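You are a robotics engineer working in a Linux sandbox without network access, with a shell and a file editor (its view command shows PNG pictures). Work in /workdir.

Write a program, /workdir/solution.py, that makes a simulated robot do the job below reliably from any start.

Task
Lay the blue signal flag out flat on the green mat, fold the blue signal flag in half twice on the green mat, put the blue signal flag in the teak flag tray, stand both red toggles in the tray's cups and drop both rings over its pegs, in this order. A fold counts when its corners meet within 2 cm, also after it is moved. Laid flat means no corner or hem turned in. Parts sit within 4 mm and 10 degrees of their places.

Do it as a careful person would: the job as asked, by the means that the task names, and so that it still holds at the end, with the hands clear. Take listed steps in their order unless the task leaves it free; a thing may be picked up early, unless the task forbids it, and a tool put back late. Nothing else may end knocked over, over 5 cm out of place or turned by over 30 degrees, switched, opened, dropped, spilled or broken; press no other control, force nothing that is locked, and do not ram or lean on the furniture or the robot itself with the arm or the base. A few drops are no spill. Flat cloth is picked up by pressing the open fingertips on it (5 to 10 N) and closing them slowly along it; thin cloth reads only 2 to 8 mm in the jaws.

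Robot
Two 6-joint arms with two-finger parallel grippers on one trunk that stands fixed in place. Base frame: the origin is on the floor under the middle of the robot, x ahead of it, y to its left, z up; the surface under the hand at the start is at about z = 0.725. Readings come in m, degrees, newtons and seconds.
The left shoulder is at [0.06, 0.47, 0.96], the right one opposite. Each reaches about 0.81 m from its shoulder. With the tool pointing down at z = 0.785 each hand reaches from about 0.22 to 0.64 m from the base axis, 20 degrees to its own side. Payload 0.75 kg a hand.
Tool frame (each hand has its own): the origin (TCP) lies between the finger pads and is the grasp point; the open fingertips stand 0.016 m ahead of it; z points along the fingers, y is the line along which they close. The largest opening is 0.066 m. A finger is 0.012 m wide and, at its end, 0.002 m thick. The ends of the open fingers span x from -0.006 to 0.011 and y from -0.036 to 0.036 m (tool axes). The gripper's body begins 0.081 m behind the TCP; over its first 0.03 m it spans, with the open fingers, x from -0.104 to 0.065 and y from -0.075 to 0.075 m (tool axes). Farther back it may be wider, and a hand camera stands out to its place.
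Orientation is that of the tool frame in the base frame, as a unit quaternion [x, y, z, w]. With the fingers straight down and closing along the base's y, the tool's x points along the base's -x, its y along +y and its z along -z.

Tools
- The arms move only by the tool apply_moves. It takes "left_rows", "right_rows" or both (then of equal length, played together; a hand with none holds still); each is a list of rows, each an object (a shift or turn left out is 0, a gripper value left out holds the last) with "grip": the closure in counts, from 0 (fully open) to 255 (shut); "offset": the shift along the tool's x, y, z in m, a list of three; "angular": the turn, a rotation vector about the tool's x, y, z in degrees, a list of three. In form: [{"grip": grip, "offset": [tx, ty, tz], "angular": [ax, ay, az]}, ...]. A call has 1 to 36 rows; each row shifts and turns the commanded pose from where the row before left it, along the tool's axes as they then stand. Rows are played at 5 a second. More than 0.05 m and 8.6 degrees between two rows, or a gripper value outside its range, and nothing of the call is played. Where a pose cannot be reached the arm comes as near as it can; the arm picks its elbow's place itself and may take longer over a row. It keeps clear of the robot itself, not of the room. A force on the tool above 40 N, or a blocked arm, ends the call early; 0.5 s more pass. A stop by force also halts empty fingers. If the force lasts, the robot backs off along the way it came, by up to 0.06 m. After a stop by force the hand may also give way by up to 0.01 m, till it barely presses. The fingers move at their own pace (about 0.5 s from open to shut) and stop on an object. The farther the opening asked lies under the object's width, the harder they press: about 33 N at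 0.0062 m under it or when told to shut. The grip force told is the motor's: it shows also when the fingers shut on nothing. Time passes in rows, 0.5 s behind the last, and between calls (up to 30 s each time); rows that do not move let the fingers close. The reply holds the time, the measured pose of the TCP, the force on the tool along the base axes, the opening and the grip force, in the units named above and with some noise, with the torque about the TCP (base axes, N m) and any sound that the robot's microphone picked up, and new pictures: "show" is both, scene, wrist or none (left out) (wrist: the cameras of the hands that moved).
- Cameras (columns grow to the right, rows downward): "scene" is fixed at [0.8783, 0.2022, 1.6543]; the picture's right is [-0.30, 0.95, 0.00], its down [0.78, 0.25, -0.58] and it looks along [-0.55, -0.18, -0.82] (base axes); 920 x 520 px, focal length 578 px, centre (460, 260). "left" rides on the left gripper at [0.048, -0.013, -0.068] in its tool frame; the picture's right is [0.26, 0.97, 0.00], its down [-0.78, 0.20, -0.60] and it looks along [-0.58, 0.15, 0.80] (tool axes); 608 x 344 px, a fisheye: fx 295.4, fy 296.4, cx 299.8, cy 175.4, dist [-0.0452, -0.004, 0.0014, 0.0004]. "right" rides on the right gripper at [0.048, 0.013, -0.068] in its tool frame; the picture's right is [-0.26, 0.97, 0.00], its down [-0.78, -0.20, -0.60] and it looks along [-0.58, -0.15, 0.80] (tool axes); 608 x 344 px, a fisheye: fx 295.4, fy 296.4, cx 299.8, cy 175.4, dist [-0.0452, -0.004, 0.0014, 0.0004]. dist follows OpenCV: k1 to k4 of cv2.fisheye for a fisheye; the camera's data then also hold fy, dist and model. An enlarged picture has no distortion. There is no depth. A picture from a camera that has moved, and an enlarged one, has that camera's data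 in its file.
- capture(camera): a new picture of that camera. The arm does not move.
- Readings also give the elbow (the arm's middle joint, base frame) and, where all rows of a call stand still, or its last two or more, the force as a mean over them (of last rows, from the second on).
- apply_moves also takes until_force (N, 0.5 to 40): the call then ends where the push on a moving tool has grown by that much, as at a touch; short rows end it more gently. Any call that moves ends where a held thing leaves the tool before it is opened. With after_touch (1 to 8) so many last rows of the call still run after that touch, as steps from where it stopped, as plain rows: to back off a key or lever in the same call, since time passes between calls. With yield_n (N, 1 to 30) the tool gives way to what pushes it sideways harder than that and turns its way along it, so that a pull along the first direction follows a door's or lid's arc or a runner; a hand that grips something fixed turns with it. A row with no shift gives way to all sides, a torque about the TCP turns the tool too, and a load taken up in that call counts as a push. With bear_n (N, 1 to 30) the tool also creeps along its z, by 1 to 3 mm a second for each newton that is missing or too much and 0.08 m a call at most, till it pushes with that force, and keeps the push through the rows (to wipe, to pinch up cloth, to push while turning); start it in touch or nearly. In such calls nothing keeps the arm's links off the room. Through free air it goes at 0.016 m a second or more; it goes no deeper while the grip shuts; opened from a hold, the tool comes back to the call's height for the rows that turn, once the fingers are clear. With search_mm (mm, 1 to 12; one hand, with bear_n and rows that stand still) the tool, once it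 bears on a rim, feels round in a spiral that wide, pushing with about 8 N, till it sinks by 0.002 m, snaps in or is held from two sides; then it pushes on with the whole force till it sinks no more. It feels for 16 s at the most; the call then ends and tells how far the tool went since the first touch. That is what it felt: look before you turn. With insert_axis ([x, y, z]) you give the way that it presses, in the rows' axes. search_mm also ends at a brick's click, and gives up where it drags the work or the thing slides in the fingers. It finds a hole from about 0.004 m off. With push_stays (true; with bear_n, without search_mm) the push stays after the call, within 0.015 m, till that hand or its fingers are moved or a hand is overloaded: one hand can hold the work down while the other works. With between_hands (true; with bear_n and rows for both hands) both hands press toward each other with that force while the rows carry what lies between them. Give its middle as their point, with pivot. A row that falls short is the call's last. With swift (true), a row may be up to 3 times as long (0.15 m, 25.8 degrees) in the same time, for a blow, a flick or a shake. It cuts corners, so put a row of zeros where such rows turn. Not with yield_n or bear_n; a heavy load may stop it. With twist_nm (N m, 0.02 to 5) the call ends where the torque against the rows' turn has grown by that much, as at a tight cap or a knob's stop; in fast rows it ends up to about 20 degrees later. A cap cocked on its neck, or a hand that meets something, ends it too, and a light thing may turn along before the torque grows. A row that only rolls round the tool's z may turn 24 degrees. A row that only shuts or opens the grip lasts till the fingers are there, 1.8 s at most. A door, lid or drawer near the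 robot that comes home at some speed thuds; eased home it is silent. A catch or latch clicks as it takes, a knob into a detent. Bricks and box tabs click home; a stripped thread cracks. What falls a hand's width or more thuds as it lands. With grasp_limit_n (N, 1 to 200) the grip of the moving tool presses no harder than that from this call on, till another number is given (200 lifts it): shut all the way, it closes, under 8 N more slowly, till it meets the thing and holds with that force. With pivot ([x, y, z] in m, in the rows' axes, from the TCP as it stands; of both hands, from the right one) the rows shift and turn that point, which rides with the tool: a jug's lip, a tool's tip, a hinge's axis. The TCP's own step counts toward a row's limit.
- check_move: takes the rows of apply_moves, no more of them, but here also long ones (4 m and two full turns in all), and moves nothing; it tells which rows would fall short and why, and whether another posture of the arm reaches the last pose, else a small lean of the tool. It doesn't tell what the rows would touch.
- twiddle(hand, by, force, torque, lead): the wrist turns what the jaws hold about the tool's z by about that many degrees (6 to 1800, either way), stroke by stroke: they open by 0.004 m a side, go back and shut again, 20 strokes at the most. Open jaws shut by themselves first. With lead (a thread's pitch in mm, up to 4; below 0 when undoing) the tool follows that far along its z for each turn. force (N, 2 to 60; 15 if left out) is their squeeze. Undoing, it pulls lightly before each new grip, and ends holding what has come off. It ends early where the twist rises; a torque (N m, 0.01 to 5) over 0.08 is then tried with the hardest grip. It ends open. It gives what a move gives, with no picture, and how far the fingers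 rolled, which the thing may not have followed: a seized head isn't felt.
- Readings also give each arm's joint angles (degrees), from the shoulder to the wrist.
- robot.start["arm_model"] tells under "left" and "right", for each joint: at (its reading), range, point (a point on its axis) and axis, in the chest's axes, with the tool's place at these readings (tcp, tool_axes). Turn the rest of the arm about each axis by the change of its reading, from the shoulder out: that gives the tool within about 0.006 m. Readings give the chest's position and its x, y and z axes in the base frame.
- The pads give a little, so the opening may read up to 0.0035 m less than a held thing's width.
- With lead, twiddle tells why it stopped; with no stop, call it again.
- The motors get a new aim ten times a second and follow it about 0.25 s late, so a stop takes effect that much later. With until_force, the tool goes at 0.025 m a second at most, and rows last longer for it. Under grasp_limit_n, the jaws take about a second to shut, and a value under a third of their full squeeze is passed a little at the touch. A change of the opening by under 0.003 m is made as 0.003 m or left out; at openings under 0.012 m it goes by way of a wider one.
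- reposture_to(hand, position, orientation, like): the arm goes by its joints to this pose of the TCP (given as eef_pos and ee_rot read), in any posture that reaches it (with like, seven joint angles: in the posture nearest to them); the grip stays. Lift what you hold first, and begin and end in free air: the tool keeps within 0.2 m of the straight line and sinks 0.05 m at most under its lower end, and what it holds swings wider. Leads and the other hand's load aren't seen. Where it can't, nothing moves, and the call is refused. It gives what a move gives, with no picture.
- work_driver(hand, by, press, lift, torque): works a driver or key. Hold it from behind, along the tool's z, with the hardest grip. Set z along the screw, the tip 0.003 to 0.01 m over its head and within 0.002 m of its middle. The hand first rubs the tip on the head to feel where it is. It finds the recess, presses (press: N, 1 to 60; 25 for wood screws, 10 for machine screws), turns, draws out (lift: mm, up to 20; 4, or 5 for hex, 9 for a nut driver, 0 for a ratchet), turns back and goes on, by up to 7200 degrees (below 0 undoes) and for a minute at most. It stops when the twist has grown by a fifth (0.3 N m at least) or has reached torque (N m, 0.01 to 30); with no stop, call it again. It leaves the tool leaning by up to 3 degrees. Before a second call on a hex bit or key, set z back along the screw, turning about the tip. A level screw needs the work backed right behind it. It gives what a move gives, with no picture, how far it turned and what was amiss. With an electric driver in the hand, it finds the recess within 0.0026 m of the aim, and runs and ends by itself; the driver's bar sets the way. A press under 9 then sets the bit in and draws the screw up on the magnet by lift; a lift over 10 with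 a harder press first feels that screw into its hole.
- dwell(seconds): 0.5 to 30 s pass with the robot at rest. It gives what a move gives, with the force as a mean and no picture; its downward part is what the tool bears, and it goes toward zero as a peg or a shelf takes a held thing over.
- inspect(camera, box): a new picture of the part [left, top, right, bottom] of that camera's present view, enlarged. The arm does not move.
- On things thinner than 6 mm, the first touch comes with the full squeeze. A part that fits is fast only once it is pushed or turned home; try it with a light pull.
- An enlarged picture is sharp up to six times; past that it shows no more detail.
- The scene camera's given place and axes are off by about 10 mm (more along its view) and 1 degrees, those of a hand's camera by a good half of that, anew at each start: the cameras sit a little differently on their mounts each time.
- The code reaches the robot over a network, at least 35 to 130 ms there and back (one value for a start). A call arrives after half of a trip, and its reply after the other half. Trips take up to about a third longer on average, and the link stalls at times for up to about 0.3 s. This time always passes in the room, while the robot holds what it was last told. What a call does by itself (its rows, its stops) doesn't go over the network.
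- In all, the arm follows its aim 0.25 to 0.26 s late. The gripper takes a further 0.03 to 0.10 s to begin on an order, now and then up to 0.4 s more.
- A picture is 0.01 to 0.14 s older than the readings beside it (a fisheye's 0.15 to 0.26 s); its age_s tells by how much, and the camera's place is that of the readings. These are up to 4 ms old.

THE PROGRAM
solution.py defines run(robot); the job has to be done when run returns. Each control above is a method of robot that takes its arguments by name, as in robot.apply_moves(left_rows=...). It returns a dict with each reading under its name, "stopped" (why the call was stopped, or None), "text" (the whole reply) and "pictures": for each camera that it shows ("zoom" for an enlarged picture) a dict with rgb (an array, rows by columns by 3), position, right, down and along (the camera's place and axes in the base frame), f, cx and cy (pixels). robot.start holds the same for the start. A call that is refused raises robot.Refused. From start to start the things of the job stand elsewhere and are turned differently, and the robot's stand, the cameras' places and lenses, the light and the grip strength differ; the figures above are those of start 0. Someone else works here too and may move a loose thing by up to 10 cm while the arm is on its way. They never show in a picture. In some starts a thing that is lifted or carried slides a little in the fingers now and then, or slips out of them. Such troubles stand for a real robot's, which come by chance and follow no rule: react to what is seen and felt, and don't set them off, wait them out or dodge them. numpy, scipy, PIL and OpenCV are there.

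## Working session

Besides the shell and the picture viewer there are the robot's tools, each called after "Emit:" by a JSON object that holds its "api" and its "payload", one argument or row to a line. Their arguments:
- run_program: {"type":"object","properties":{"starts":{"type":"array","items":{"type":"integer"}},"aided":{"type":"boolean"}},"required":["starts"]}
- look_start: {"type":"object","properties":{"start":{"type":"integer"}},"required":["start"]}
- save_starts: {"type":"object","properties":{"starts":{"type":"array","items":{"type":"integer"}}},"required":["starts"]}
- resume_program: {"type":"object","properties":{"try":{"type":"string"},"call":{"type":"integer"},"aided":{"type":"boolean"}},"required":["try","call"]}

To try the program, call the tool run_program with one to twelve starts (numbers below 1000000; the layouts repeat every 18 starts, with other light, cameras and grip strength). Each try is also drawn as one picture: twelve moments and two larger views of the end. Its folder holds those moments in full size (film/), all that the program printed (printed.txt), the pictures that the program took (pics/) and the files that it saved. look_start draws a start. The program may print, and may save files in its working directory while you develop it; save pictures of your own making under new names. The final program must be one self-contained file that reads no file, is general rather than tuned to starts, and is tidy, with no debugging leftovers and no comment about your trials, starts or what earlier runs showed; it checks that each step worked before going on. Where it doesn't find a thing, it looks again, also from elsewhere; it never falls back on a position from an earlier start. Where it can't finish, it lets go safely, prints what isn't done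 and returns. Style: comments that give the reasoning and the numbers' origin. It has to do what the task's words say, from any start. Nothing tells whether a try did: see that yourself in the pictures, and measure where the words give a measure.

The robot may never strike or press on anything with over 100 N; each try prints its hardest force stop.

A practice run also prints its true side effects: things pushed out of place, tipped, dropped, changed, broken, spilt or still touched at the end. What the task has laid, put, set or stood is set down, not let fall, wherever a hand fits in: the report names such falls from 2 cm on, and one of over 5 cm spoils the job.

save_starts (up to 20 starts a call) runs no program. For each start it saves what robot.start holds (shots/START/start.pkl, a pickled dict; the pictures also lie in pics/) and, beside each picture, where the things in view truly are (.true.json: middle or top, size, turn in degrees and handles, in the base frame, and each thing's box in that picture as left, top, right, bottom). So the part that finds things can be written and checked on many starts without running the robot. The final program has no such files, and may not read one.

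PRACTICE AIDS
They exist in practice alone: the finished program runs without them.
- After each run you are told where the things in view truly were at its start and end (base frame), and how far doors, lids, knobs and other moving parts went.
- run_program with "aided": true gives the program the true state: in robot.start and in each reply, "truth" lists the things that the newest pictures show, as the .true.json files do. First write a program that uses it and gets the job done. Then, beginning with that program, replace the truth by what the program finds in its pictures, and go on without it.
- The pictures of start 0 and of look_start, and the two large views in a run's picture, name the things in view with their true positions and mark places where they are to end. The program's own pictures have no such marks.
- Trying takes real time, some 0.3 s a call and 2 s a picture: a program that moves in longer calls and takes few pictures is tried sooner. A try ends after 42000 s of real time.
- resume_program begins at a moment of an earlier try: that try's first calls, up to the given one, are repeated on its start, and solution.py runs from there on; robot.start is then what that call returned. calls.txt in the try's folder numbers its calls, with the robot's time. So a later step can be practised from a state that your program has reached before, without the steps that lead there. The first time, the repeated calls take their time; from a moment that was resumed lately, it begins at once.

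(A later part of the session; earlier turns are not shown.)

```bash
cd /workdir; cat src/20_arm.py src/25_clear.py
```

```text
# ---------------------------------------------------------------- arms and cameras

HAND = 0.2      # from the wrist's centre to the TCP, as in the arm model
# How far each joint trails its command through friction, measured in free air.
STICTION = np.radians([0.2, 1.0, 0.5, 0.25, 0.42, 0.35])
# The torque per radian of lead, from how far the hand gives under a known push.
STIFFNESS = np.array([200.0, 200.0, 170.0, 30.0, 45.0, 30.0])


class SceneCamera:
    name = "scene"

    def __init__(self):
        self.mount, self.balance = np.zeros(6), np.ones(3)

    def camera_pose(self, told, joints):
        return told @ nudge(self.mount)


class Arm:
    """One arm: its kinematics, its calibration and the pose last commanded.

    The readings come from the motors, so the true pose is that of joints which
    stand off by small constant angles. All callers work in true poses.
    """

    def __init__(self, name, start):
        self.name, self.side = name, 1 if name == "left" else -1
        model = start["arm_model"][name]
        self.real = [j for j, axis in enumerate(model["axis"]) if np.any(axis)]
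        chest = frame(np.array(start["chest axes"]).T, start["chest position"])
        self.axes = unit(np.array(model["axis"])[self.real] @ chest[:3, :3].T)
        self.points = apply(chest, np.array(model["point"])[self.real])
        self.zero = np.radians(model["at"])[self.real]
        self.limits = np.radians(model["range"])[self.real]
        u, _, v = np.linalg.svd(np.array(model["tool_axes"]).T)
        self.home = chest @ frame(u @ v, model["tcp"])
        self.shoulder = self.points[1]
        self.offsets, self.mount, self.balance = np.zeros(6), np.zeros(6), np.ones(3)
        self.joints = self.zero
        self.read(start)
        self.command, self.grip, self.push = self.joints, 0.0, np.zeros(3)

    def read(self, reply):
        def get(key):
            return reply[f"{self.name}_{key}"]
        self.told = frame(Rotation.from_quat(get("ee_rot")).as_matrix(), get("eef_pos"))
        # The pose is read more finely than the joint angles, so these are refined from it.
        self.joints = self.solve(self.told, np.radians(get("joint angles"))[self.real])[0]
        self.width, self.force = get("grip_width"), np.array(get("ft_force"))

    def chain(self, q):
        """Tool pose, joint axes and a point on each axis at the joint angles q."""
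        T, axes, points = np.eye(4), [], []
        for axis, point, angle in zip(self.axes, self.points, q - self.zero):
            axes.append(T[:3, :3] @ axis)
            points.append(T[:3, :3] @ point + T[:3, 3])
            R = turn(axis * angle)
            T = T @ frame(R, point - R @ point)
        return T @ self.home, np.array(axes), np.array(points)

    def solve(self, goal, q=None):
        """Joint angles for a tool pose by damped Newton steps, and whether they reach it."""
        q = np.array(self.joints if q is None else q)
        for _ in range(60):
            T, axes, points = self.chain(q)
            # The hand's length weighs turns against shifts.
            miss = np.r_[goal[:3, 3] - T[:3, 3], HAND * rotvec(goal[:3, :3] @ T[:3, :3].T)]
            if np.linalg.norm(miss) < 5e-5:
                return q, True
            J = np.c_[np.cross(axes, T[:3, 3] - points), HAND * axes].T
            step = np.linalg.solve(J.T @ J + 1e-5 * np.eye(6), J.T @ miss)
            q = np.clip(q + step * min(1, 0.3 / np.abs(step).max()), *self.limits.T)
        return q, False

    def posture(self, goal):
        """The usual joint angles (elbow up, wrist bent down) for a pose, or None."""
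        azimuth = self.outward(goal[:3, 3] - HAND * goal[:3, 2])
        roll = wrapped(bearing(goal[:3, 1]) - 90 - azimuth)
        for guess in (roll, roll - 360 * np.sign(roll)):
            q, reached = self.solve(goal, np.radians([-self.side * azimuth, 20, 100, 0, 60,
                                                      self.side * np.clip(guess, -170, 170)]))
            if reached and q[4] > 0:
                return q
        return None

    def error(self, q):
        """What turns a pose as read at the joint angles q into the true one."""
        return self.chain(q + self.offsets)[0] @ inverse(self.chain(q)[0])

    def camera_pose(self, told, joints):
        return self.error(joints) @ told @ nudge(self.mount)

    @property
    def pose(self):
        return self.chain(self.joints + self.offsets)[0]

    def outward(self, point):
        return bearing(np.asarray(point)[:2] - self.shoulder[:2])

    def stretch(self, goal):
        """Distance from shoulder to wrist; the arm is straight at 0.606 m."""
        return np.linalg.norm(goal[:3, 3] - HAND * goal[:3, 2] - self.shoulder)

    def line(self, goals, counts):
        """Joint angles (as read) along straight lines through true poses."""
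        q, last, track = self.joints + self.offsets, self.pose, []
        for goal, n in zip(goals, counts):
            for i in range(n):
                q = self.solve(between(last, goal, (i + 1) / n), q)[0]
                track.append(q - self.offsets)
            dbg('reach', self, goal, q)
            last = goal
        return track

    def bend(self, q, force):
        """The lead of each joint that makes the fingertips push with this force."""
        T, axes, points = self.chain(q)
        return np.cross(axes, tips_of(T) - points) @ force / STIFFNESS

    def commands(self, track, push):
        """Joint commands for a track: each joint is led by as much as friction holds it back.

        The push of the fingertips changes to the new one over the first rows.
        """
        lead = self.command - self.joints - self.bend(self.joints, self.push)
        last, out = self.joints, []
        for i, q in enumerate(track):
            lead = np.clip(lead + 6 * (q - last), -STICTION, STICTION)
            share = min(1, (i + 1) / min(len(track), 3))
            out.append(q + lead + self.bend(q, self.push + share * (push - self.push)))
            last = q
        self.push = push
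        return out

    def reckon(self, track):
        """Correct the command, which the robot does not report, after a move in free air.

        Pressing and stops shift it, but a joint that has just moved trails it by its stiction.
        """
        first = max(len(track) - 4, 0)
        asked, went = track[-1] - track[first], self.joints - track[first]
        moving = (np.abs(asked) > 1.5 * STICTION) | (first == 0) & (went * np.sign(asked) > 0.002)
        lead = np.clip(self.command - self.joints, -STICTION, STICTION)
        self.command = self.joints + np.where(moving, np.sign(asked) * STICTION, lead)


class Rig:
    """Both arms and the three cameras behind the robot's calls."""

    def __init__(self, robot):
        self.robot = robot
        self.left, self.right = self.arms = [Arm(n, robot.start) for n in ("left", "right")]
        self.scene = SceneCamera()
        self.reply = robot.start

    def look(self, camera, box=None):
        if box is None:
            picture = self.robot.capture(camera=camera.name)["pictures"][camera.name]
        else:
            box = [int(round(b)) for b in box]
            picture = self.robot.inspect(camera=camera.name, box=box)["pictures"]["zoom"]
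        return View(picture, camera, getattr(camera, "joints", None))

    def play(self, commands, grips=None, **options):
        """Send each arm through its list of joint commands, one row each."""
        rows = {arm: [] for arm in commands}
        for k in range(len(next(iter(commands.values())))):
            ends = {arm: (arm.chain(arm.command)[0], arm.chain(c[k])[0]) for arm, c in commands.items()}
            # A row may shift by 0.05 m and turn by 8.6 degrees; swift ones by three times that.
            scale = 3 if options.get("swift") else 1
            n = max(count_rows(A, B, 0.049 * scale, 0.148 * scale) for A, B in ends.values())
            for arm, (A, B) in ends.items():
                arm.command = commands[arm][k]
                for i in range(n):
                    step = inverse(between(A, B, i / n)) @ between(A, B, (i + 1) / n)
                    rows[arm].append({"offset": step[:3, 3].round(6).tolist(),
                                      "angular": np.degrees(rotvec(step[:3, :3])).round(4).tolist()})
                    if grips and arm in grips:
                        arm.grip = rows[arm][-1]["grip"] = float(np.clip(grips[arm][k], 0, 255))
        for first in range(0, len(rows[arm]), 36):
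            part = {a.name + "_rows": r[first:first + 36] for a, r in rows.items()}
            self.reply = self.robot.apply_moves(**part, **options)
            for arm in self.arms:
                arm.read(self.reply)
            if self.reply["stopped"]:
                dbg('log', 'STOP', self.reply['t'], self.reply['stopped'][:70])
                for arm in commands:
                    arm.command = arm.joints
                break
        return self.reply

    def run(self, tracks, rest=0, free=True, jaws=None, push=None, **options):
        """Follow joint tracks, while the jaws go evenly to the given openings."""
        count = len(next(iter(tracks.values())))
        grips = {arm: np.linspace(arm.grip, 255 * (1 - width / JAW), count + 1)[1:]
                 for arm, width in (jaws or {}).items()}
        commands = {arm: arm.commands(track, push[arm] if push else np.zeros(3))
                    for arm, track in tracks.items()}
        starts = {arm: arm.joints for arm in tracks}
        reply = self.play({arm: c + c[-1:] * rest for arm, c in commands.items()},
                          {arm: np.r_[g, [g[-1]] * rest] for arm, g in grips.items()}, **options)
        if free and not push and not reply["stopped"] and "bear_n" not in options:
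            for arm, track in tracks.items():
                arm.reckon([starts[arm]] + track)
        return reply

    def move(self, paths, speed=0.15, **options):
        """Move on straight lines through true poses, the arms in step; speed is in m/s."""
        paths = {arm: p if isinstance(p, list) else [p] for arm, p in paths.items()}
        counts = np.max([[count_rows(A, B, speed / 5, 0.13) for A, B in zip([arm.pose] + p, p)]
                         for arm, p in paths.items()], axis=0)
        return self.run({arm: arm.line(p, counts) for arm, p in paths.items()}, **options)

    def travel(self, goals, height=0.08, **options):
        """Go up till all of each hand is so far above the table, across, and down to the goals."""
        def raised(T):
            lowest = min(apply(T, BODY_POINTS)[:, 2].min(), tips_of(T)[2] - 0.033 * abs(T[2, 1]))
            return shifted(T, UP * max(0.0, TABLE + height - lowest))
        ways = {arm: [arm.pose, raised(arm.pose), raised(goal), goal] for arm, goal in goals.items()}
        postures = {arm: arm.posture(way[2]) for arm, way in ways.items()}
        if any(q is None for q in postures.values()):
            raise Trouble("a place is out of reach")
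        tracks = {arm: [arm.joints] for arm in goals}
        for leg in range(3):
            count = max(count_rows(way[leg], way[leg + 1], 0.046, 0.135) for way in ways.values())
            if all(np.allclose(way[leg], way[leg + 1], atol=0.004) for way in ways.values()) and leg != 1:
                continue
            for arm, way in ways.items():
                q = first = tracks[arm][-1] + arm.offsets
                for share in np.arange(1, count + 1) / count:
                    T = between(way[leg], way[leg + 1], share)
                    if leg == 1:
                        # The joints choose the way round, so that none of them meets its stop.
                        q = first + share * (postures[arm] - first)
                        T[:3, :3] = arm.chain(q)[0][:3, :3]
                        T[0, 3] += max(0.0, 0.015 - platform_gap(T))
                    q = arm.solve(T, q)[0]
                    tracks[arm].append(q - arm.offsets)
        return self.run({arm: track[1:] for arm, track in tracks.items()}, **options)

    def peer(self, goals, height=0.08, **options):
        """Travel to these poses and return what each hand's camera sees there."""
        # The pictures are up to 0.26 s old, so the hands rest a moment first.
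        reply = self.travel(goals, height, rest=2, show="wrist", **options)
        return {arm: View(reply["pictures"][arm.name], arm, arm.joints) for arm in goals}

    def close_up(self, camera, view, points):
        """An enlarged picture round these points; view is the camera's present whole picture."""
        pixels, size = view.pixels(np.array(points)), np.array(view.rgb.shape[1::-1])
        low, high = np.clip(pixels.min(0), 0, size - 50), np.clip(pixels.max(0), 50, size)
        return self.look(camera, np.r_[low, np.maximum(high, low + 50)])

    def home_in(self, goals, heights, force=10.0):
        """Come down over the goals by these heights; tells whether the way was free.

        Each step makes up for the last one's miss. Joints that keep turning one way
        are not held up by their stiction, so three steps end within about 1 mm.
        """
        for height in heights:
            reply = self.move(lifted(goals, height), 0.07)
            if reply["stopped"] or any(arm.force[2] > force for arm in goals):
                return False
        return True

    def hold(self, arms, rows, jaws=None, **options):
        """Stand still for so many rows, while the jaws go to the given openings."""
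        grips = {arm: np.linspace(arm.grip, 255 * (1 - width / JAW), rows + 1)[1:]
                 for arm, width in (jaws or {}).items()}
        return self.play({arm: [arm.command] * rows for arm in arms}, grips, **options)


def count_rows(A, B, shift, twist):
    """How many rows lead from one pose to another within these steps."""
    return int(np.ceil(max(np.linalg.norm(B[:3, 3] - A[:3, 3]) / shift,
                           np.linalg.norm(rotvec(A[:3, :3].T @ B[:3, :3])) / twist, 1)))
# ---------------------------------------------------------------- reach and clearance

REACH = 0.588                          # the longest stretch of an arm that still leaves it nimble
PLATFORM = np.array([0.18, 0.835])     # front and top of the robot's own platform, as pictured
# The hand as boxes (low corner, high corner) in tool axes, measured in pictures:
# rail, body and wrist, stalk, the box on it, and the camera.
HAND_BOXES = np.array([
    [[-0.028, -0.076, -0.100], [0.028, 0.076, -0.074]],
    [[-0.030, -0.028, -0.225], [0.030, 0.028, -0.074]],
    [[-0.070, -0.020, -0.140], [-0.030, 0.020, -0.100]],
    [[-0.110, -0.026, -0.138], [-0.064, 0.026, -0.094]],
    [[0.028, -0.026, -0.094], [0.063, 0.026, -0.066]]])


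def finger_points(opening):
    """Points along the edges of both fingers, which widen and thicken from tip to root."""
    return np.array([[0.0025 + sx * (0.006 + 0.022 * s), sy * (opening / 2 + t * (0.002 + 0.025 * s)),
                      TIP - 0.075 * s]
                     for s in np.linspace(0, 1, 9) for sx in (-1, 1) for sy in (-1, 1) for t in (0, 1)])


BODY_POINTS = np.array([low + share * (high - low) for low, high in HAND_BOXES
                        for share in itertools.product(np.linspace(0, 1, 4), repeat=3)])


def platform_gap(T):
    p = apply(T, BODY_POINTS)
    return np.maximum(p[:, 0] - PLATFORM[0], p[:, 2] - PLATFORM[1]).min()


def hand_gap(A, B):
    """The least distance between the bodies of two hands."""
    def one_way(T):
        p = apply(T, BODY_POINTS)[:, None]
        out = np.maximum(HAND_BOXES[:, 0] - p, p - HAND_BOXES[:, 1])
        return np.linalg.norm(np.maximum(out, 0), axis=-1).min()
    return min(one_way(inverse(A) @ B), one_way(inverse(B) @ A))
```

```bash
cd /workdir; cat src/47_part_sight.py src/50_tray.py
```

```text
# ---------------------------------------------------------------- seeing toggles and rings

def spokes(axes, count):
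    """So many directions square to each axis, evenly spread."""
    axes = np.asarray(axes)[..., None, :]
    first = unit(np.cross(axes, [0.3, 0.5, 0.8]))
    angle = np.arange(count)[:, None] * 2 * np.pi / count
    return np.cos(angle) * first + np.sin(angle) * np.cross(axes, first)


def climb(score, start, spread, rounds, count):
    """The numbers with the best score, by sampling ever more narrowly round the best eighth."""
    chance, mean, cover = np.random.default_rng(0), np.array(start, float), np.diag(np.square(spread))
    for _ in range(rounds):
        x = chance.multivariate_normal(mean, cover, count)
        best = x[np.argsort(-score(x))[:count // 8]]
        mean, cover = best.mean(0), 0.7 * np.cov(best.T) + 0.3 * cover
    return mean


def slopes(rgb, sigma):
    """The relative change of each colour over one sigma, along columns and rows."""
    level = np.log(smooth(rgb, sigma) + 0.3 * rgb.mean() + 1)
    return np.stack(np.gradient(level, axis=(1, 0)), -1) * sigma


def edginess(change, along):
    """How clearly an edge runs in this direction; the roots keep a few strong edges from ruling."""
    across, along = (np.linalg.norm(np.einsum("...ck,...k->...c", change, w), axis=-1)
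                     for w in (along[..., ::-1] * [-1, 1], along))
    return np.sqrt(across) - 0.7 * np.sqrt(along)


class Part:
    """A toggle or a ring: a turned body with its middle and its axis, which points upward.

    Both are glossy and mirror the colours round them, so they are measured by their edges.
    """

    def __init__(self, centre, axis=UP):
        self.centre, self.axis = np.array(centre, float), unit(axis) * (1 if axis[2] >= 0 else -1)
        self.tilt = np.degrees(np.arccos(min(self.axis[2], 1)))

    def moved(self, T):
        return type(self)(apply(T, self.centre), T[:3, :3] @ self.axis)

    def points(self):
        return np.vstack([self.centre + self.WIDTH / 2 * spokes(self.axis, 16) + height * self.axis
                          for height in np.linspace(-self.HALF, self.HALF, 7)])

    def surround(self, margin):
        return box_corners(self.points().min(0) - margin, self.points().max(0) + margin)

    def fitted(self, view, known=False):
        """The part as a close picture shows it near this place, or None; known: so is its axis."""
        scale = view.focal[0] / ((self.centre - view.eye) @ view.pose[:3, 2])
        changes = [slopes(view.rgb, blur * scale) for blur in (0.0007, 0.00025)]
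        ray, fits = unit(self.centre - view.eye), []
        for seed in [self] if known else self.seeds(view):
            def poses(x):
                return (seed.centre + x[:, :2] @ spokes(ray, 4)[:2] + x[:, 2:3] * ray,
                        unit(seed.axis + x[:, 3:] @ spokes(seed.axis, 4)[:2]))

            def score(x, change):
                centres, axes = poses(x)
                pixels = view.pixels(self.curves(centres[:, None], axes[:, None], view.eye))
                cells = np.clip(pixels.round(), 0, np.array(change.shape[1::-1]) - 1).astype(int)
                return edginess(change[cells[..., 1], cells[..., 0]], unit(np.gradient(pixels, axis=2))).mean((0, 2))
            x = climb(lambda x: score(x, changes[0]), np.zeros(5), [0.002, 0.002, 0.005, 0.15, 0.15], 7, 200)
            x = climb(lambda x: score(x, changes[1]), x, [0.0006, 0.0006, 0.003, 0.06, 0.06], 9, 120)[None]
            fits.append((score(x, changes[1])[0], type(self)(*(p[0] for p in poses(x)))))
        quality, part = max(fits, key=lambda fit: fit[0])
        dbg('log', self.NAME, 'fit', sorted([float(f[0].round(2)) for f in fits])[::-1][:3])
        return part if quality > self.LEAST else None


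class Ring(Part):
    NAME, WIDTH, HALF = "ring", 0.030, 0.0035
    GRIP, BITE = 0.0, 0.0032       # where along its axis it is held, and how far the tips pass that point
    LEAST = 0.19                   # its edges score 0.25 and more, other things 0.15 at most

    @staticmethod
    def candidates(view, middle, half):
        """Places where edges run round a middle on all sides, the likeliest first."""
        plan = Plan(view, middle, half, TABLE + 0.009)
        change = slopes(plan.rgb, 0.9)
        grey = plan.rgb.min(2) > 0.35 * plan.rgb.max(2)
        y, x = np.mgrid[-17:18, -17:18]
        sectors = []
        for way in (heading(angle)[:2] for angle in range(0, 360, 45)):
            kernel = (np.abs(np.hypot(x, y) - 12) < 4.5) & (x * way[0] + y * way[1] > 0.92 * np.hypot(x, y))
            edge = edginess(change, way[::-1] * [-1, 1]) * grey
            sectors.append(cv2.filter2D(edge.astype(np.float32), -1, kernel / kernel.sum()))
        score = np.sort(sectors, axis=0)[:5].mean(0) * view.shows(plan.points, 4)
        peaks = np.argwhere((score == ndimage.maximum_filter(score, 21)) & (score > 0.08))
        peaks = peaks[np.argsort(-score[tuple(peaks.T)])[:4]]
        return [Ring(plan.world(p[::-1])) for p in peaks]

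    def seeds(self, view):
        """A tilted circle looks the same from two sides, so the search begins at several tilts."""
        return [self] + [Ring(self.centre, UP + 0.45 * heading(angle)) for angle in range(0, 360, 90)]

    @staticmethod
    def curves(centres, axes, eye):
        """Its outer and inner outline, and the three creases that run 30 degrees apart along its top."""
        outward = spokes(axes[:, 0], 28)
        core = centres + 0.0115 * outward
        rim = unit(np.cross(np.cross(axes, outward), eye - core))
        creases = [np.cos(a) * axes + np.sin(a) * outward for a in np.radians([-30, 0, 30])]
        return core + 0.0035 * np.array([rim, -rim] + creases)


class Toggle(Part):
    NAME, WIDTH, HALF = "toggle", 0.018, 0.0225
    GRIP, BITE = 0.0125, 0.004
    LEAST = 0.17

    @staticmethod
    def candidates(view, middle, half):
        plan = Plan(view, middle, half, TABLE + 0.02)
        red = opened(closed(is_red(smooth(plan.rgb)), 4), 3) & view.shows(plan.points)
        return [Toggle(plan.points[part].mean(0)) for part in blobs(red, 120) if part.sum() < 4000]

    def seeds(self, view):
        """Standing on the table or the board, or lying any way round."""
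        def at_height(z):
            return view.on_level(view.pixels(self.centre), TABLE + z)
        return ([Toggle(at_height(z)) for z in (0.0225, 0.0315)]
                + [Toggle(at_height(0.011), heading(angle)) for angle in range(0, 180, 30)])

    @staticmethod
    def curves(centres, axes, eye):
        """Its two sides, the rim of the nearer end, and the front of its groove and its farther end."""
        near = axes * np.sign(np.sum(axes * (eye - centres), -1, keepdims=True))
        side = 0.009 * unit(np.cross(near, eye - centres))
        angle = np.linspace(0.1, np.pi - 0.1, 16)[:, None]
        front = np.cos(angle) * side + np.sin(angle) * np.cross(side, near)
        heights = np.r_[np.linspace(-0.02, -0.005, 8), np.linspace(0.005, 0.02, 8)][:, None]
        return centres + np.array([heights * near + side, heights * near - side, 0.0215 * near - front]
                                  + [h * near + front for h in (0.0215, 0.004, -0.0215)])


def socket_seen(view, top, radius):
    """The middle of a cup's or peg's brass top, which has this radius and is expected here; or None."""
    plan = Plan(view, top, 0.024, top[2], 0.0002)
    brass = opened(closed(is_brass(smooth(plan.rgb, 1.5)), 4), 2) & view.shows(plan.points)
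    for part in blobs(brass, 500):
        hull = cv2.convexHull(np.argwhere(part)[:, ::-1])
        rim = plan.world(edges(smooth(cv2.fillConvexPoly(np.zeros(part.shape), hull, 255)), 25)[0])

        def misses(xy):
            return np.linalg.norm(rim[:, :2] - xy, axis=1) - radius
        xy = least_squares(misses, rim[:, :2].mean(0), loss="cauchy", f_scale=0.0003, x_scale=0.001).x
        dbg('log', 'socket', (np.percentile(misses(xy), [10, 50, 90]) * 1000).round(1))
        if np.mean(np.abs(misses(xy)) < 0.0008) > 0.6:
            return at(xy, top[2])
    return None
# ---------------------------------------------------------------- moving the tray

def resting_place(arm):
    """Out of the other hand's way and out of the scene camera's view of the mat."""
    return tips_at([0.29, arm.side * 0.36, TABLE + 0.16], attitude(0, 0))


def lookout(arm, target, distance, yaw, lean=0.0):
    """The pose from which the hand camera sees the target just clear of the fingertips."""
    sight = unit([-0.30, arm.side * 0.12, 0.95])
    for tilt in range(0, 40, 3):
        R = tilted(attitude(yaw, lean), -heading(arm.outward(target)), tilt)
        T = frame(R, target - R @ (sight * distance + [0.048, -arm.side * 0.013, -0.068]))
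        if arm.stretch(T) < REACH - 0.02:
            break
    return T


class TrayKeeper:
    """Knows where the tray is, slides it aside for the work and brings it back afterwards."""

    def __init__(self, rig):
        self.rig, self.tray = rig, None
        self.moved = np.zeros(3)       # by the robot; what others do to it is theirs to answer for

    def find(self, closely=True):
        """Look for the tray afresh, and refine what the scene camera shows by the right hand's."""
        rig, arm = self.rig, self.rig.right
        scene = rig.look(rig.scene)
        tray = rough_tray(scene) or self.tray
        if tray is None or closely:
            places = [(0.4, -0.33), (0.4, -0.45)] if tray is None else [tray.world([-0.03, 0, 0])] * 2
            for place, yaw in zip(places, (0, 60)):
                view = rig.peer({arm: lookout(arm, at(place, TABLE), 0.3, yaw, -5)}, jaws={arm: JAW})[arm]
                dbg('keep', rig, 'tray', view)
                guess = tray or rough_tray(view)
                found = guess and (guess.seen([scene, view]) or guess.seen([view]))
                if found:
                    break
            else:
                raise Trouble("the tray is not to be found")
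            tray = found
        self.tray = tray
        dbg('tray', rig, tray)
        return tray

    def slide(self, change):
        """Take the tray by its right wall and change its place (x, y, turn) by so much."""
        rig, arm = self.rig, self.rig.right
        for _ in range(3):
            before = self.tray
            grasps = [tips_at(tray.world([0.02, -0.122, 0.016]), attitude(tray.yaw))
                      for tray in (before, Tray(before.place + change))]
            rig.travel({arm: shifted(grasps[0], UP * 0.03)}, jaws={arm: 0.03})
            rig.move({arm: grasps[0]}, 0.06)
            rig.hold([arm], 3, jaws={arm: 0})
            dbg('arm', rig, 'wall', arm)
            # The wall is 6 mm thick.
            if arm.width > 0.002:
                rig.move({arm: grasps[1]}, 0.07)
            dbg('arm', rig, 'slid', arm)
            rig.hold([arm], 2, jaws={arm: 0.024})
            self.tray = Tray(before.place + change)
            done = self.find().place - before.place
            self.moved, change = self.moved + done, change - done
            if np.linalg.norm(change[:2]) < 0.018 and abs(change[2]) < np.radians(12):
                return
        raise Trouble("the tray does not slide as it should")

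    def make_room(self, near, right):
        """Clear the flag's place, given by its near and right hems, and the way to the pegs."""
        corners = self.tray.world(Tray.BODY)
        rim = np.linspace(corners[:, None], corners[None], 12).reshape(-1, 3)
        # Beside the near corners the tilted right hand needs 75 mm, elsewhere 30 mm do.
        gaps = np.where(rim[:, 0] < near + 0.13, 0.075, 0.03)
        aside = min(0.0, np.min(right - gaps - rim[:, 1]))
        # Over a peg the hand camera has to stay 25 mm clear of the robot's platform.
        sockets = self.tray.world(np.vstack([Tray.CUPS, Tray.PEGS]))
        ahead = max(0.0, PLATFORM[0] + 0.088 - sockets[:, 0].min())
        if np.hypot(ahead, aside) > 0.008:
            self.slide(np.array([ahead, aside - 0.005 * (aside < 0), 0.0]))

    def put_back(self):
        if np.linalg.norm(self.moved[:2]) > 0.025 or abs(self.moved[2]) > np.radians(15):
            self.find()
            self.slide(-self.moved)
```

```bash
cd /workdir; cat src/40_touch.py src/45_flag_sight.py src/60_flag.py
```

```text
# ---------------------------------------------------------------- handling cloth

def tilted(R, way, degrees):
    """Tool axes turned so that the top of the hand leans the given way."""
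    return turn(np.cross(UP, way) * np.radians(degrees)) @ R


def rolled(T, angle):
    """The pose with the line between its fingertips so many radians off level."""
    axis = unit(np.cross(T[:3, 1], UP))
    return tips_at(tips_of(T), turn(axis * (angle - np.arcsin(T[2, 1]))) @ T[:3, :3])


def resting(T):
    """The pose raised so that the lowest edge of leaning fingertips is where their middle was."""
    return shifted(T, -UP * min(x * T[2, 0] for x in (-0.0035, 0.0085)))


def press(rig, goals, force, openings, clear):
    """Set the fingertips down on their goals, aiming from so far above, and bear on them."""
    goals = {arm: resting(T) for arm, T in goals.items()}
    rig.move(lifted(goals, clear + 0.02), 0.2, jaws=openings)
    rig.home_in(goals, (clear + 0.008, clear))
    rig.move(lifted(goals, 0.0005), 0.04, free=False)
    bear(rig, list(goals), force)


def bear(rig, arms, force):
    """Push straight down until each hand feels this force."""
    asked = {arm: force for arm in arms}
    for _ in range(4):
        rig.run({arm: [arm.joints] * 2 for arm in arms}, rest=1,
                push={arm: -UP * f for arm, f in asked.items()})
        # On the way down the joints' friction adds about 2 N to the reading.
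        felt = {arm: arm.force[2] - 2.0 for arm in arms}
        if all(-0.2 < f / force - 1 < 0.7 for f in felt.values()):
            return
        asked = {arm: np.clip(asked[arm] + 0.5 * (force - felt[arm]), 0.6 * force, 1.6 * force)
                 for arm in arms}


def let_up(rig, arms):
    """Take the push off first, so that the fingertips rise without plucking at the cloth."""
    rig.run({arm: [arm.joints] * 2 for arm in arms}, push={arm: -UP for arm in arms})
    rig.move({arm: [shifted(arm.pose, UP * h) for h in (0.004, 0.008, 0.035)] for arm in arms}, 0.1)


def levelling(arm, slope):
    """The command that gives the line between the fingertips this slope, by the wrist alone."""
    T, axes, _ = arm.chain(arm.joints + arm.offsets)
    step = np.linalg.solve(axes[3:].T, (slope - np.arcsin(T[2, 1])) * unit(np.cross(T[:3, 1], UP)))
    lead = step + STICTION[3:] * np.clip(step / 0.003, -1, 1)
    return np.r_[arm.command[:3], (arm.joints + arm.bend(arm.joints, arm.push))[3:] + lead]


def stroke(rig, goals, force, stages):
    """Slide the bearing fingertips through stages of openings; each stage lists those of its rows.

    Half a degree of slope would lift one fingertip off the cloth, so it is
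    corrected between the stages.
    """
    slopes = {arm: np.arcsin(T[2, 1]) for arm, T in goals.items()}
    for stage in zip(*(stages[arm] for arm in goals)):
        for _ in range(3):
            reply = rig.play({arm: [levelling(arm, slopes[arm])] * len(stage[0]) for arm in goals},
                             {arm: 255 * (1 - np.array(w) / JAW) for arm, w in zip(goals, stage)})
            dbg('stroke', rig, goals, slopes)
            if not reply["stopped"]:
                break
            # Cloth that creeps under the pads can read as a slip, which ends the call and the push.
            for arm in goals:
                arm.push = np.zeros(3)
            stage = [w[-1:] for w in stage]
            bear(rig, list(goals), force)


def pinch(rig, goals, force, opening):
    """Shut the bearing fingers slowly; a ridge of cloth rises between them."""
    stages = [[opening], [opening - 0.006], [opening - 0.013], [opening / 2 - 0.0025], [0, 0]]
    stroke(rig, goals, force, {arm: stages for arm in goals})


def dipped(T, way, dip, opening):
    """The pose with the fingertip on the given side lower than the other one by dip."""
    return rolled(T, -dip / opening * np.sign(T[:3, 1] @ way))


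def drag(rig, goals, force, speed=0.05):
    """Slide the bearing fingertips to new places; the cloth goes with them."""
    ways = {arm: (tips_of(T) - tips_of(arm.pose)) * [1, 1, 0] for arm, T in goals.items()}
    # The cloth's friction on the mat is about half of the push.
    push = {arm: force * (0.5 * d / (np.linalg.norm(d) + 0.004) - UP) for arm, d in ways.items()}
    rig.move({arm: tips_at(at(tips_of(T), tips_of(arm.pose)[2]), T[:3, :3])
              for arm, T in goals.items()}, speed, push=push)
# ---------------------------------------------------------------- seeing the flag

FLAG = np.array([0.300, 0.378])    # depth and width of the spread flag, measured
HOIST = 0.024                      # width of the white strip along its left hem
# The corners' order: near left, near right, far right, far left.
DIAGONALS = np.array([[-1, 1, 0], [-1, -1, 0], [1, -1, 0], [1, 1, 0]])


class Border:
    """Where the flag ends in a picture: points on the table, with outward normals.

    White is much like the grey table, so it counts as flag only on a given mat.
    """

    def __init__(self, view, middle, half, step, mat=None):
        plan = Plan(view, middle, half, TABLE + 0.001, step)
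        rgb = smooth(plan.rgb)
        cloth, green = is_blue(rgb), is_green(rgb)
        if mat is not None and green.any():
            white = ~green & (rgb.min(2) > 0.95 * np.median(rgb[green, 1]))
            cloth = closed(cloth | white & mat.covers(plan.points, 0.003), 3)
        cloth = sum(blobs(opened(cloth, 1), 3e-4 / step ** 2), np.zeros(cloth.shape))
        p, n = edges(smooth(255 * cloth, 1.5), 20)
        inside, outside = (sample(rgb, p + n * d / step) for d in (0.005, -0.005))
        # Where the black robot lies outside, it only hides the flag.
        free = is_green(outside) | (outside[:, 0] > 0.6 * inside[:, 2])
        self.points = plan.world(p[free]) * [1, 1, 0] + TABLE * UP
        self.normals = np.c_[-n[free], np.zeros(free.sum())]
        self.step = step

    def extreme(self, way):
        return self.points[np.argmax(self.points @ way)] if len(self.points) else None

    def hem(self, start, along, out, length, within):
        """The hem that runs about so from start, as (point, direction), or None."""
        s, d = (self.points - start) @ along, (self.points - start) @ out
        keep = (self.normals @ out > 0.85) & (s > 0.005) & (s < length) & (np.abs(d) < within)
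        s, d = s[keep], d[keep]
        if len(s) < 5:
            return None
        # Of all slopes up to 11 degrees, take the line that has most points within 1.5 mm.
        offsets = np.sort(d - np.linspace(-0.2, 0.2, 21)[:, None] * s)
        votes = np.array([np.searchsorted(o, o + 0.003) - np.arange(len(o)) for o in offsets])
        i, j = np.unravel_index(np.argmax(votes), votes.shape)
        on = np.abs(d - (i - 10) * 0.02 * s - offsets[i, j] - 0.0015) < 0.002
        if on.sum() * self.step < max(0.012, 0.2 * length):
            return None
        s, d = s[on], d[on]
        # A short piece tells little about the slope, which then stays as expected.
        slope = np.mean((s - s.mean()) * d) / (s.var() + 0.008 ** 2)
        return start + (d.mean() - slope * s.mean()) * out, unit(along + slope * out)


class Corner:
    """A corner of the flag, with the directions in which its side hem and cross hem leave it."""

    def __init__(self, point, along, inward):
        self.point, self.along, self.inward = at(point, TABLE), unit(along), unit(inward)

    def spot(self, along, inward, height=0.0):
        return self.point + along * self.along + inward * self.inward + height * UP

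    def seen(self, view, within=0.025, lengths=(0.1, 0.1)):
        """This corner as the picture shows it, where the lines of its hems cross; or None.

        A curled tip misleads, so the lines are better than the tip itself.
        """
        strip = HOIST if self.inward[1] < 0 else 0.0
        border = Border(view, self.spot(0.04, 0.04 + strip), 0.1, 0.0007)
        start = self.spot(0, strip)
        side = border.hem(start, self.along, -self.inward, lengths[0], within)
        cross = border.hem(start, self.inward, -self.along, lengths[1], within)
        if side is None or cross is None:
            return None
        steps = np.linalg.solve(np.c_[side[1], -cross[1]][:2], (cross[0] - side[0])[:2])
        return Corner(side[0] + steps[0] * side[1] - strip * cross[1], side[1], cross[1])

    def upper(self, view):
        """Where an upper layer's corner lies inside this one, as (along, inward), or None.

        The cut edge of a side hem shows as a hairline: pale on blue, and blue on white.
        """
        white = self.inward[1] < 0
        s, d = np.meshgrid(np.arange(-0.004, 0.06, 0.0002),
                           np.arange(-0.004, HOIST - 0.006 if white else 0.022, 0.0002))
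        points = self.spot(s[..., None], d[..., None], 0.003)
        rgb = smooth(sample(view.rgb, view.pixels(points)), 0.8)
        r, g, b = channels(rgb)
        tint = (b - r) / b if white else r / b
        ground = cv2.morphologyEx(tint, cv2.MORPH_OPEN, disc(4))
        if white:
            cloth = (ground < 0.15) & ~is_green(rgb) & (g > 0.5 * np.percentile(g, 90))
        else:
            cloth = (ground < 0.5) & (b > 0.5 * np.percentile(b, 90))
        hair = (tint - ground > 0.045) & ~grown(~closed(cloth, 3), 4)
        lines = [part & hair for part in blobs(grown(hair, 3))]
        lines = [line for line in lines if np.hypot(np.ptp(s[line]), np.ptp(d[line])) > 0.007]
        if not lines:
            return None
        line = np.any(lines, axis=0)
        end = line & (s < s[line].min() + 0.001)
        return np.array([s[end].min(), d[end].mean()])


def corners_from(points):
    """The four corners of a quadrilateral, given as points in the usual order."""
    return [Corner(points[i], points[3 - i] - points[i], points[i ^ 1] - points[i]) for i in range(4)]


def rough_flag(rig, mat):
    """The flag's corners from the scene camera, as its farthest points along the diagonals."""
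    border = Border(rig.look(rig.scene), (0.48, 0.0), np.array([0.29, 0.48]), 0.002, mat)
    if len(border.points) < 100:
        return None
    return corners_from([border.extreme(way) for way in DIAGONALS])
# ---------------------------------------------------------------- spreading the flag

AHEAD, LEFT = np.array([1.0, 0.0, 0.0]), np.array([0.0, 1.0, 0.0])
TUNE = dict()


def choose_place(rig, mat):
    """Where to spread the flag, as (near hem, middle line): on the mat and clear of the board."""
    things = wooden_things(rig.look(rig.scene))
    board = [part[:, 1].min() for part in things if part[:, 1].min() > mat.place[1]]
    clutter = min(board, default=mat.place[1] + MAT[1] / 2) - 0.012
    room = (MAT - FLAG) / 2 - 0.008
    # Both hands reach best near the robot's middle line.
    middle = min(np.clip(0.0, mat.place[1] - room[1], mat.place[1] + room[1]), clutter - FLAG[1] / 2)
    near = mat.place[0] - FLAG[0] / 2
    return np.array([np.clip(0.27, near - room[0], near + room[0]), max(middle, mat.place[1] - room[1])])


def view_sides(rig, corners):
    """Each hand's picture of its side of the flag."""
    hems = {rig.left: (corners[0], corners[3]), rig.right: (corners[1], corners[2])}
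    return rig.peer({arm: lookout(arm, (a.spot(0.02, 0.05) + b.spot(0, 0.05)) / 2, 0.28, -arm.side * 100)
                     for arm, (a, b) in hems.items()}, jaws={arm: JAW for arm in hems})


def shortfalls(corners):
    """How much shorter than the flag's own its left, near, right and far hems measure."""
    points = np.array([corner.point for corner in corners])
    return np.tile(FLAG, 2) - np.linalg.norm(points - np.roll(points, 1, 0), axis=1)


def survey(rig, mat, corners):
    """Look at the flag from both sides: its outermost points, or its corners if it lies flat."""
    views = view_sides(rig, corners)
    dbg('keep', rig, 'sides', *views.values())
    middle = np.mean([c.point for c in corners], axis=0)
    borders = {arm: Border(view, middle + LEFT * arm.side * 0.13, np.array([0.24, 0.16]), 0.001, mat)
               for arm, view in views.items()}
    sides = [rig.left, rig.right, rig.right, rig.left]
    tips = [borders[arm].extreme(way) for arm, way in zip(sides, DIAGONALS)]
    if any(tip is None for tip in tips):
        return None, False
    outer = corners_from(tips)
    # Off the mat the white strip is not told from the table, hence the wide search.
    exact = [corner.seen(views[arm], 0.04, (0.14, 0.08)) for corner, arm in zip(outer, sides)]
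    dbg('corners', rig, 'outer', outer)
    dbg('corners', rig, 'exact', exact)
    # A corner that is turned in would leave a gap; one that only curls up moves 12 mm at most.
    whole = all(corner is None or np.linalg.norm(tip - corner.point) < 0.016 or not mat.covers(corner.point, 0.006)
                for tip, corner in zip(tips, exact))
    best = corners_from([tip if corner is None else corner.point for tip, corner in zip(tips, exact)])
    if whole and np.all(np.abs(shortfalls(best)) < [0.012, 0.02, 0.012, 0.02]):
        return best, True
    return outer, False


def spread(rig, corners, place, station):
    """Press on both side hems and draw them to where they belong.

    The station counts from the near corners, or back from the far ones if it is negative.
    """
    force, goals, ends = 6.0, {}, {}
    pair = corners[:2] if station > 0 else corners[:1:-1]
    # On the left the finger has to stay on the white strip, clear of the pleats.
    for arm, corner, inset in zip(rig.arms, pair, (0.012, 0.02)):
        corner.inward = -arm.side * np.sign(station) * np.cross(UP, corner.along)
        goals[arm] = tips_at(corner.spot(abs(station), inset), attitude(bearing(corner.inward), 15))
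    rig.travel(lifted(goals, 0.05), 0.05)
    press(rig, goals, force, {arm: JAW for arm in goals}, 0.008)
    for arm, corner in zip(rig.arms, pair):
        inset = (tips_of(arm.pose) - corner.point) @ corner.inward
        # The hands run on by about 6 mm. Taut cloth would rise in a ridge between them.
        y = place[1] + arm.side * (FLAG[1] / 2 - TUNE.get('slack', 0.0095) - inset)
        ends[arm] = tips_at([place[0] + 0.004 + station % FLAG[0], y, TABLE], attitude(-arm.side * 90, 15))
    drag(rig, ends, force)
    let_up(rig, rig.arms)
    return corners_from([at(place + [FLAG[0] / 2, 0] + way[:2] * FLAG / 2, TABLE) for way in DIAGONALS])


def lay_flat(rig, mat, place):
    """Bring the flag to lie flat at the place, and return its corners."""
    corners = None
    for attempt in range(7):
        flat = False
        if corners:
            corners, flat = survey(rig, mat, corners)
        if not corners:
            rig.travel({arm: resting_place(arm) for arm in rig.arms})
            corners = rough_flag(rig, mat)
            if corners:
                corners, flat = survey(rig, mat, corners)
        dbg('state', rig, f'flat={flat}', [])
        if not corners:
            continue
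        middle = np.mean([corner.point for corner in corners], axis=0)[:2]
        if flat and np.abs(middle - place - [FLAG[0] / 2, 0]).max() < 0.02:
            return corners
        left, near, right, far = shortfalls(corners)
        if min(near, far) > 0.04 or flat:
            station = 0.135
        elif max(left, right) > 0.012:
            # A ruck across the flag comes out when the hem that lies farther off its place is drawn there.
            station = -0.05 if middle[0] < place[0] + FLAG[0] / 2 else 0.05
        else:
            station = 0.07 if near > far else -0.07
        dbg('log', 'station', station, mm(shortfalls(corners)))
        corners = spread(rig, corners, place, station)
    raise Trouble("the flag does not lie flat")


def view_layers(rig, corners):
    """Measure these corners of the doubled flag; returns them, and where the upper ones lie inside."""
    views = rig.peer({arm: tips_at(c.spot(0.015, 0.0, 0.062), attitude(bearing(c.inward), 12))
                      for arm, c in corners.items()}, 0.05, jaws={arm: JAW for arm in corners})
    seen, gaps = {}, {}
    for arm, corner in corners.items():
        seen[arm] = corner = corner.seen(views[arm], lengths=(0.08, 0.07))
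        dbg('keep', rig, 'layers', views[arm])
        if corner is None:
            return None, None
        zoom = rig.close_up(arm, views[arm], [corner.spot(s, d) for s in (-0.01, 0.06) for d in (-0.01, 0.03)])
        dbg('keep', rig, 'layersz', zoom)
        gaps[arm] = corner.upper(zoom)
        dbg('upper', rig, arm, corner, gaps[arm])
    return seen, gaps


def even_hems(rig, corners):
    """Where the upper corner has fallen short, draw the two layers together between the fingertips."""
    for attempt in range(3):
        corners, gaps = view_layers(rig, corners)
        if corners is None:
            raise Trouble("the corners of the first fold are not where they were laid")
        short = {arm: gap for arm, gap in gaps.items() if gap is not None and gap[0] > 0.009}
        if not short or attempt == 2:
            return corners, gaps
        goals, stages = {}, {}
        count = int(np.ceil(min(max(gap[0] for gap in short.values()), 0.03) / 0.009))
        for arm, gap in short.items():
            corner, opening = corners[arm], np.clip(gap[0] + 0.017, 0.03, 0.06)
            T = tips_at(corner.spot(0.002 + opening / 2, gap[1] + 0.010), attitude(bearing(corner.inward)))
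            goals[arm] = dipped(T, -corner.along, 0.0005, opening)
            stages[arm] = [[opening - min(gap[0] - 0.002, 0.03) * i / count] for i in range(count + 1)]
        press(rig, goals, 8.0, {arm: stages[arm][0][0] for arm in goals}, 0.018)
        stroke(rig, goals, 8.0, stages)
        let_up(rig, list(goals))
        dbg('state', rig, 'micro', list(goals))
```

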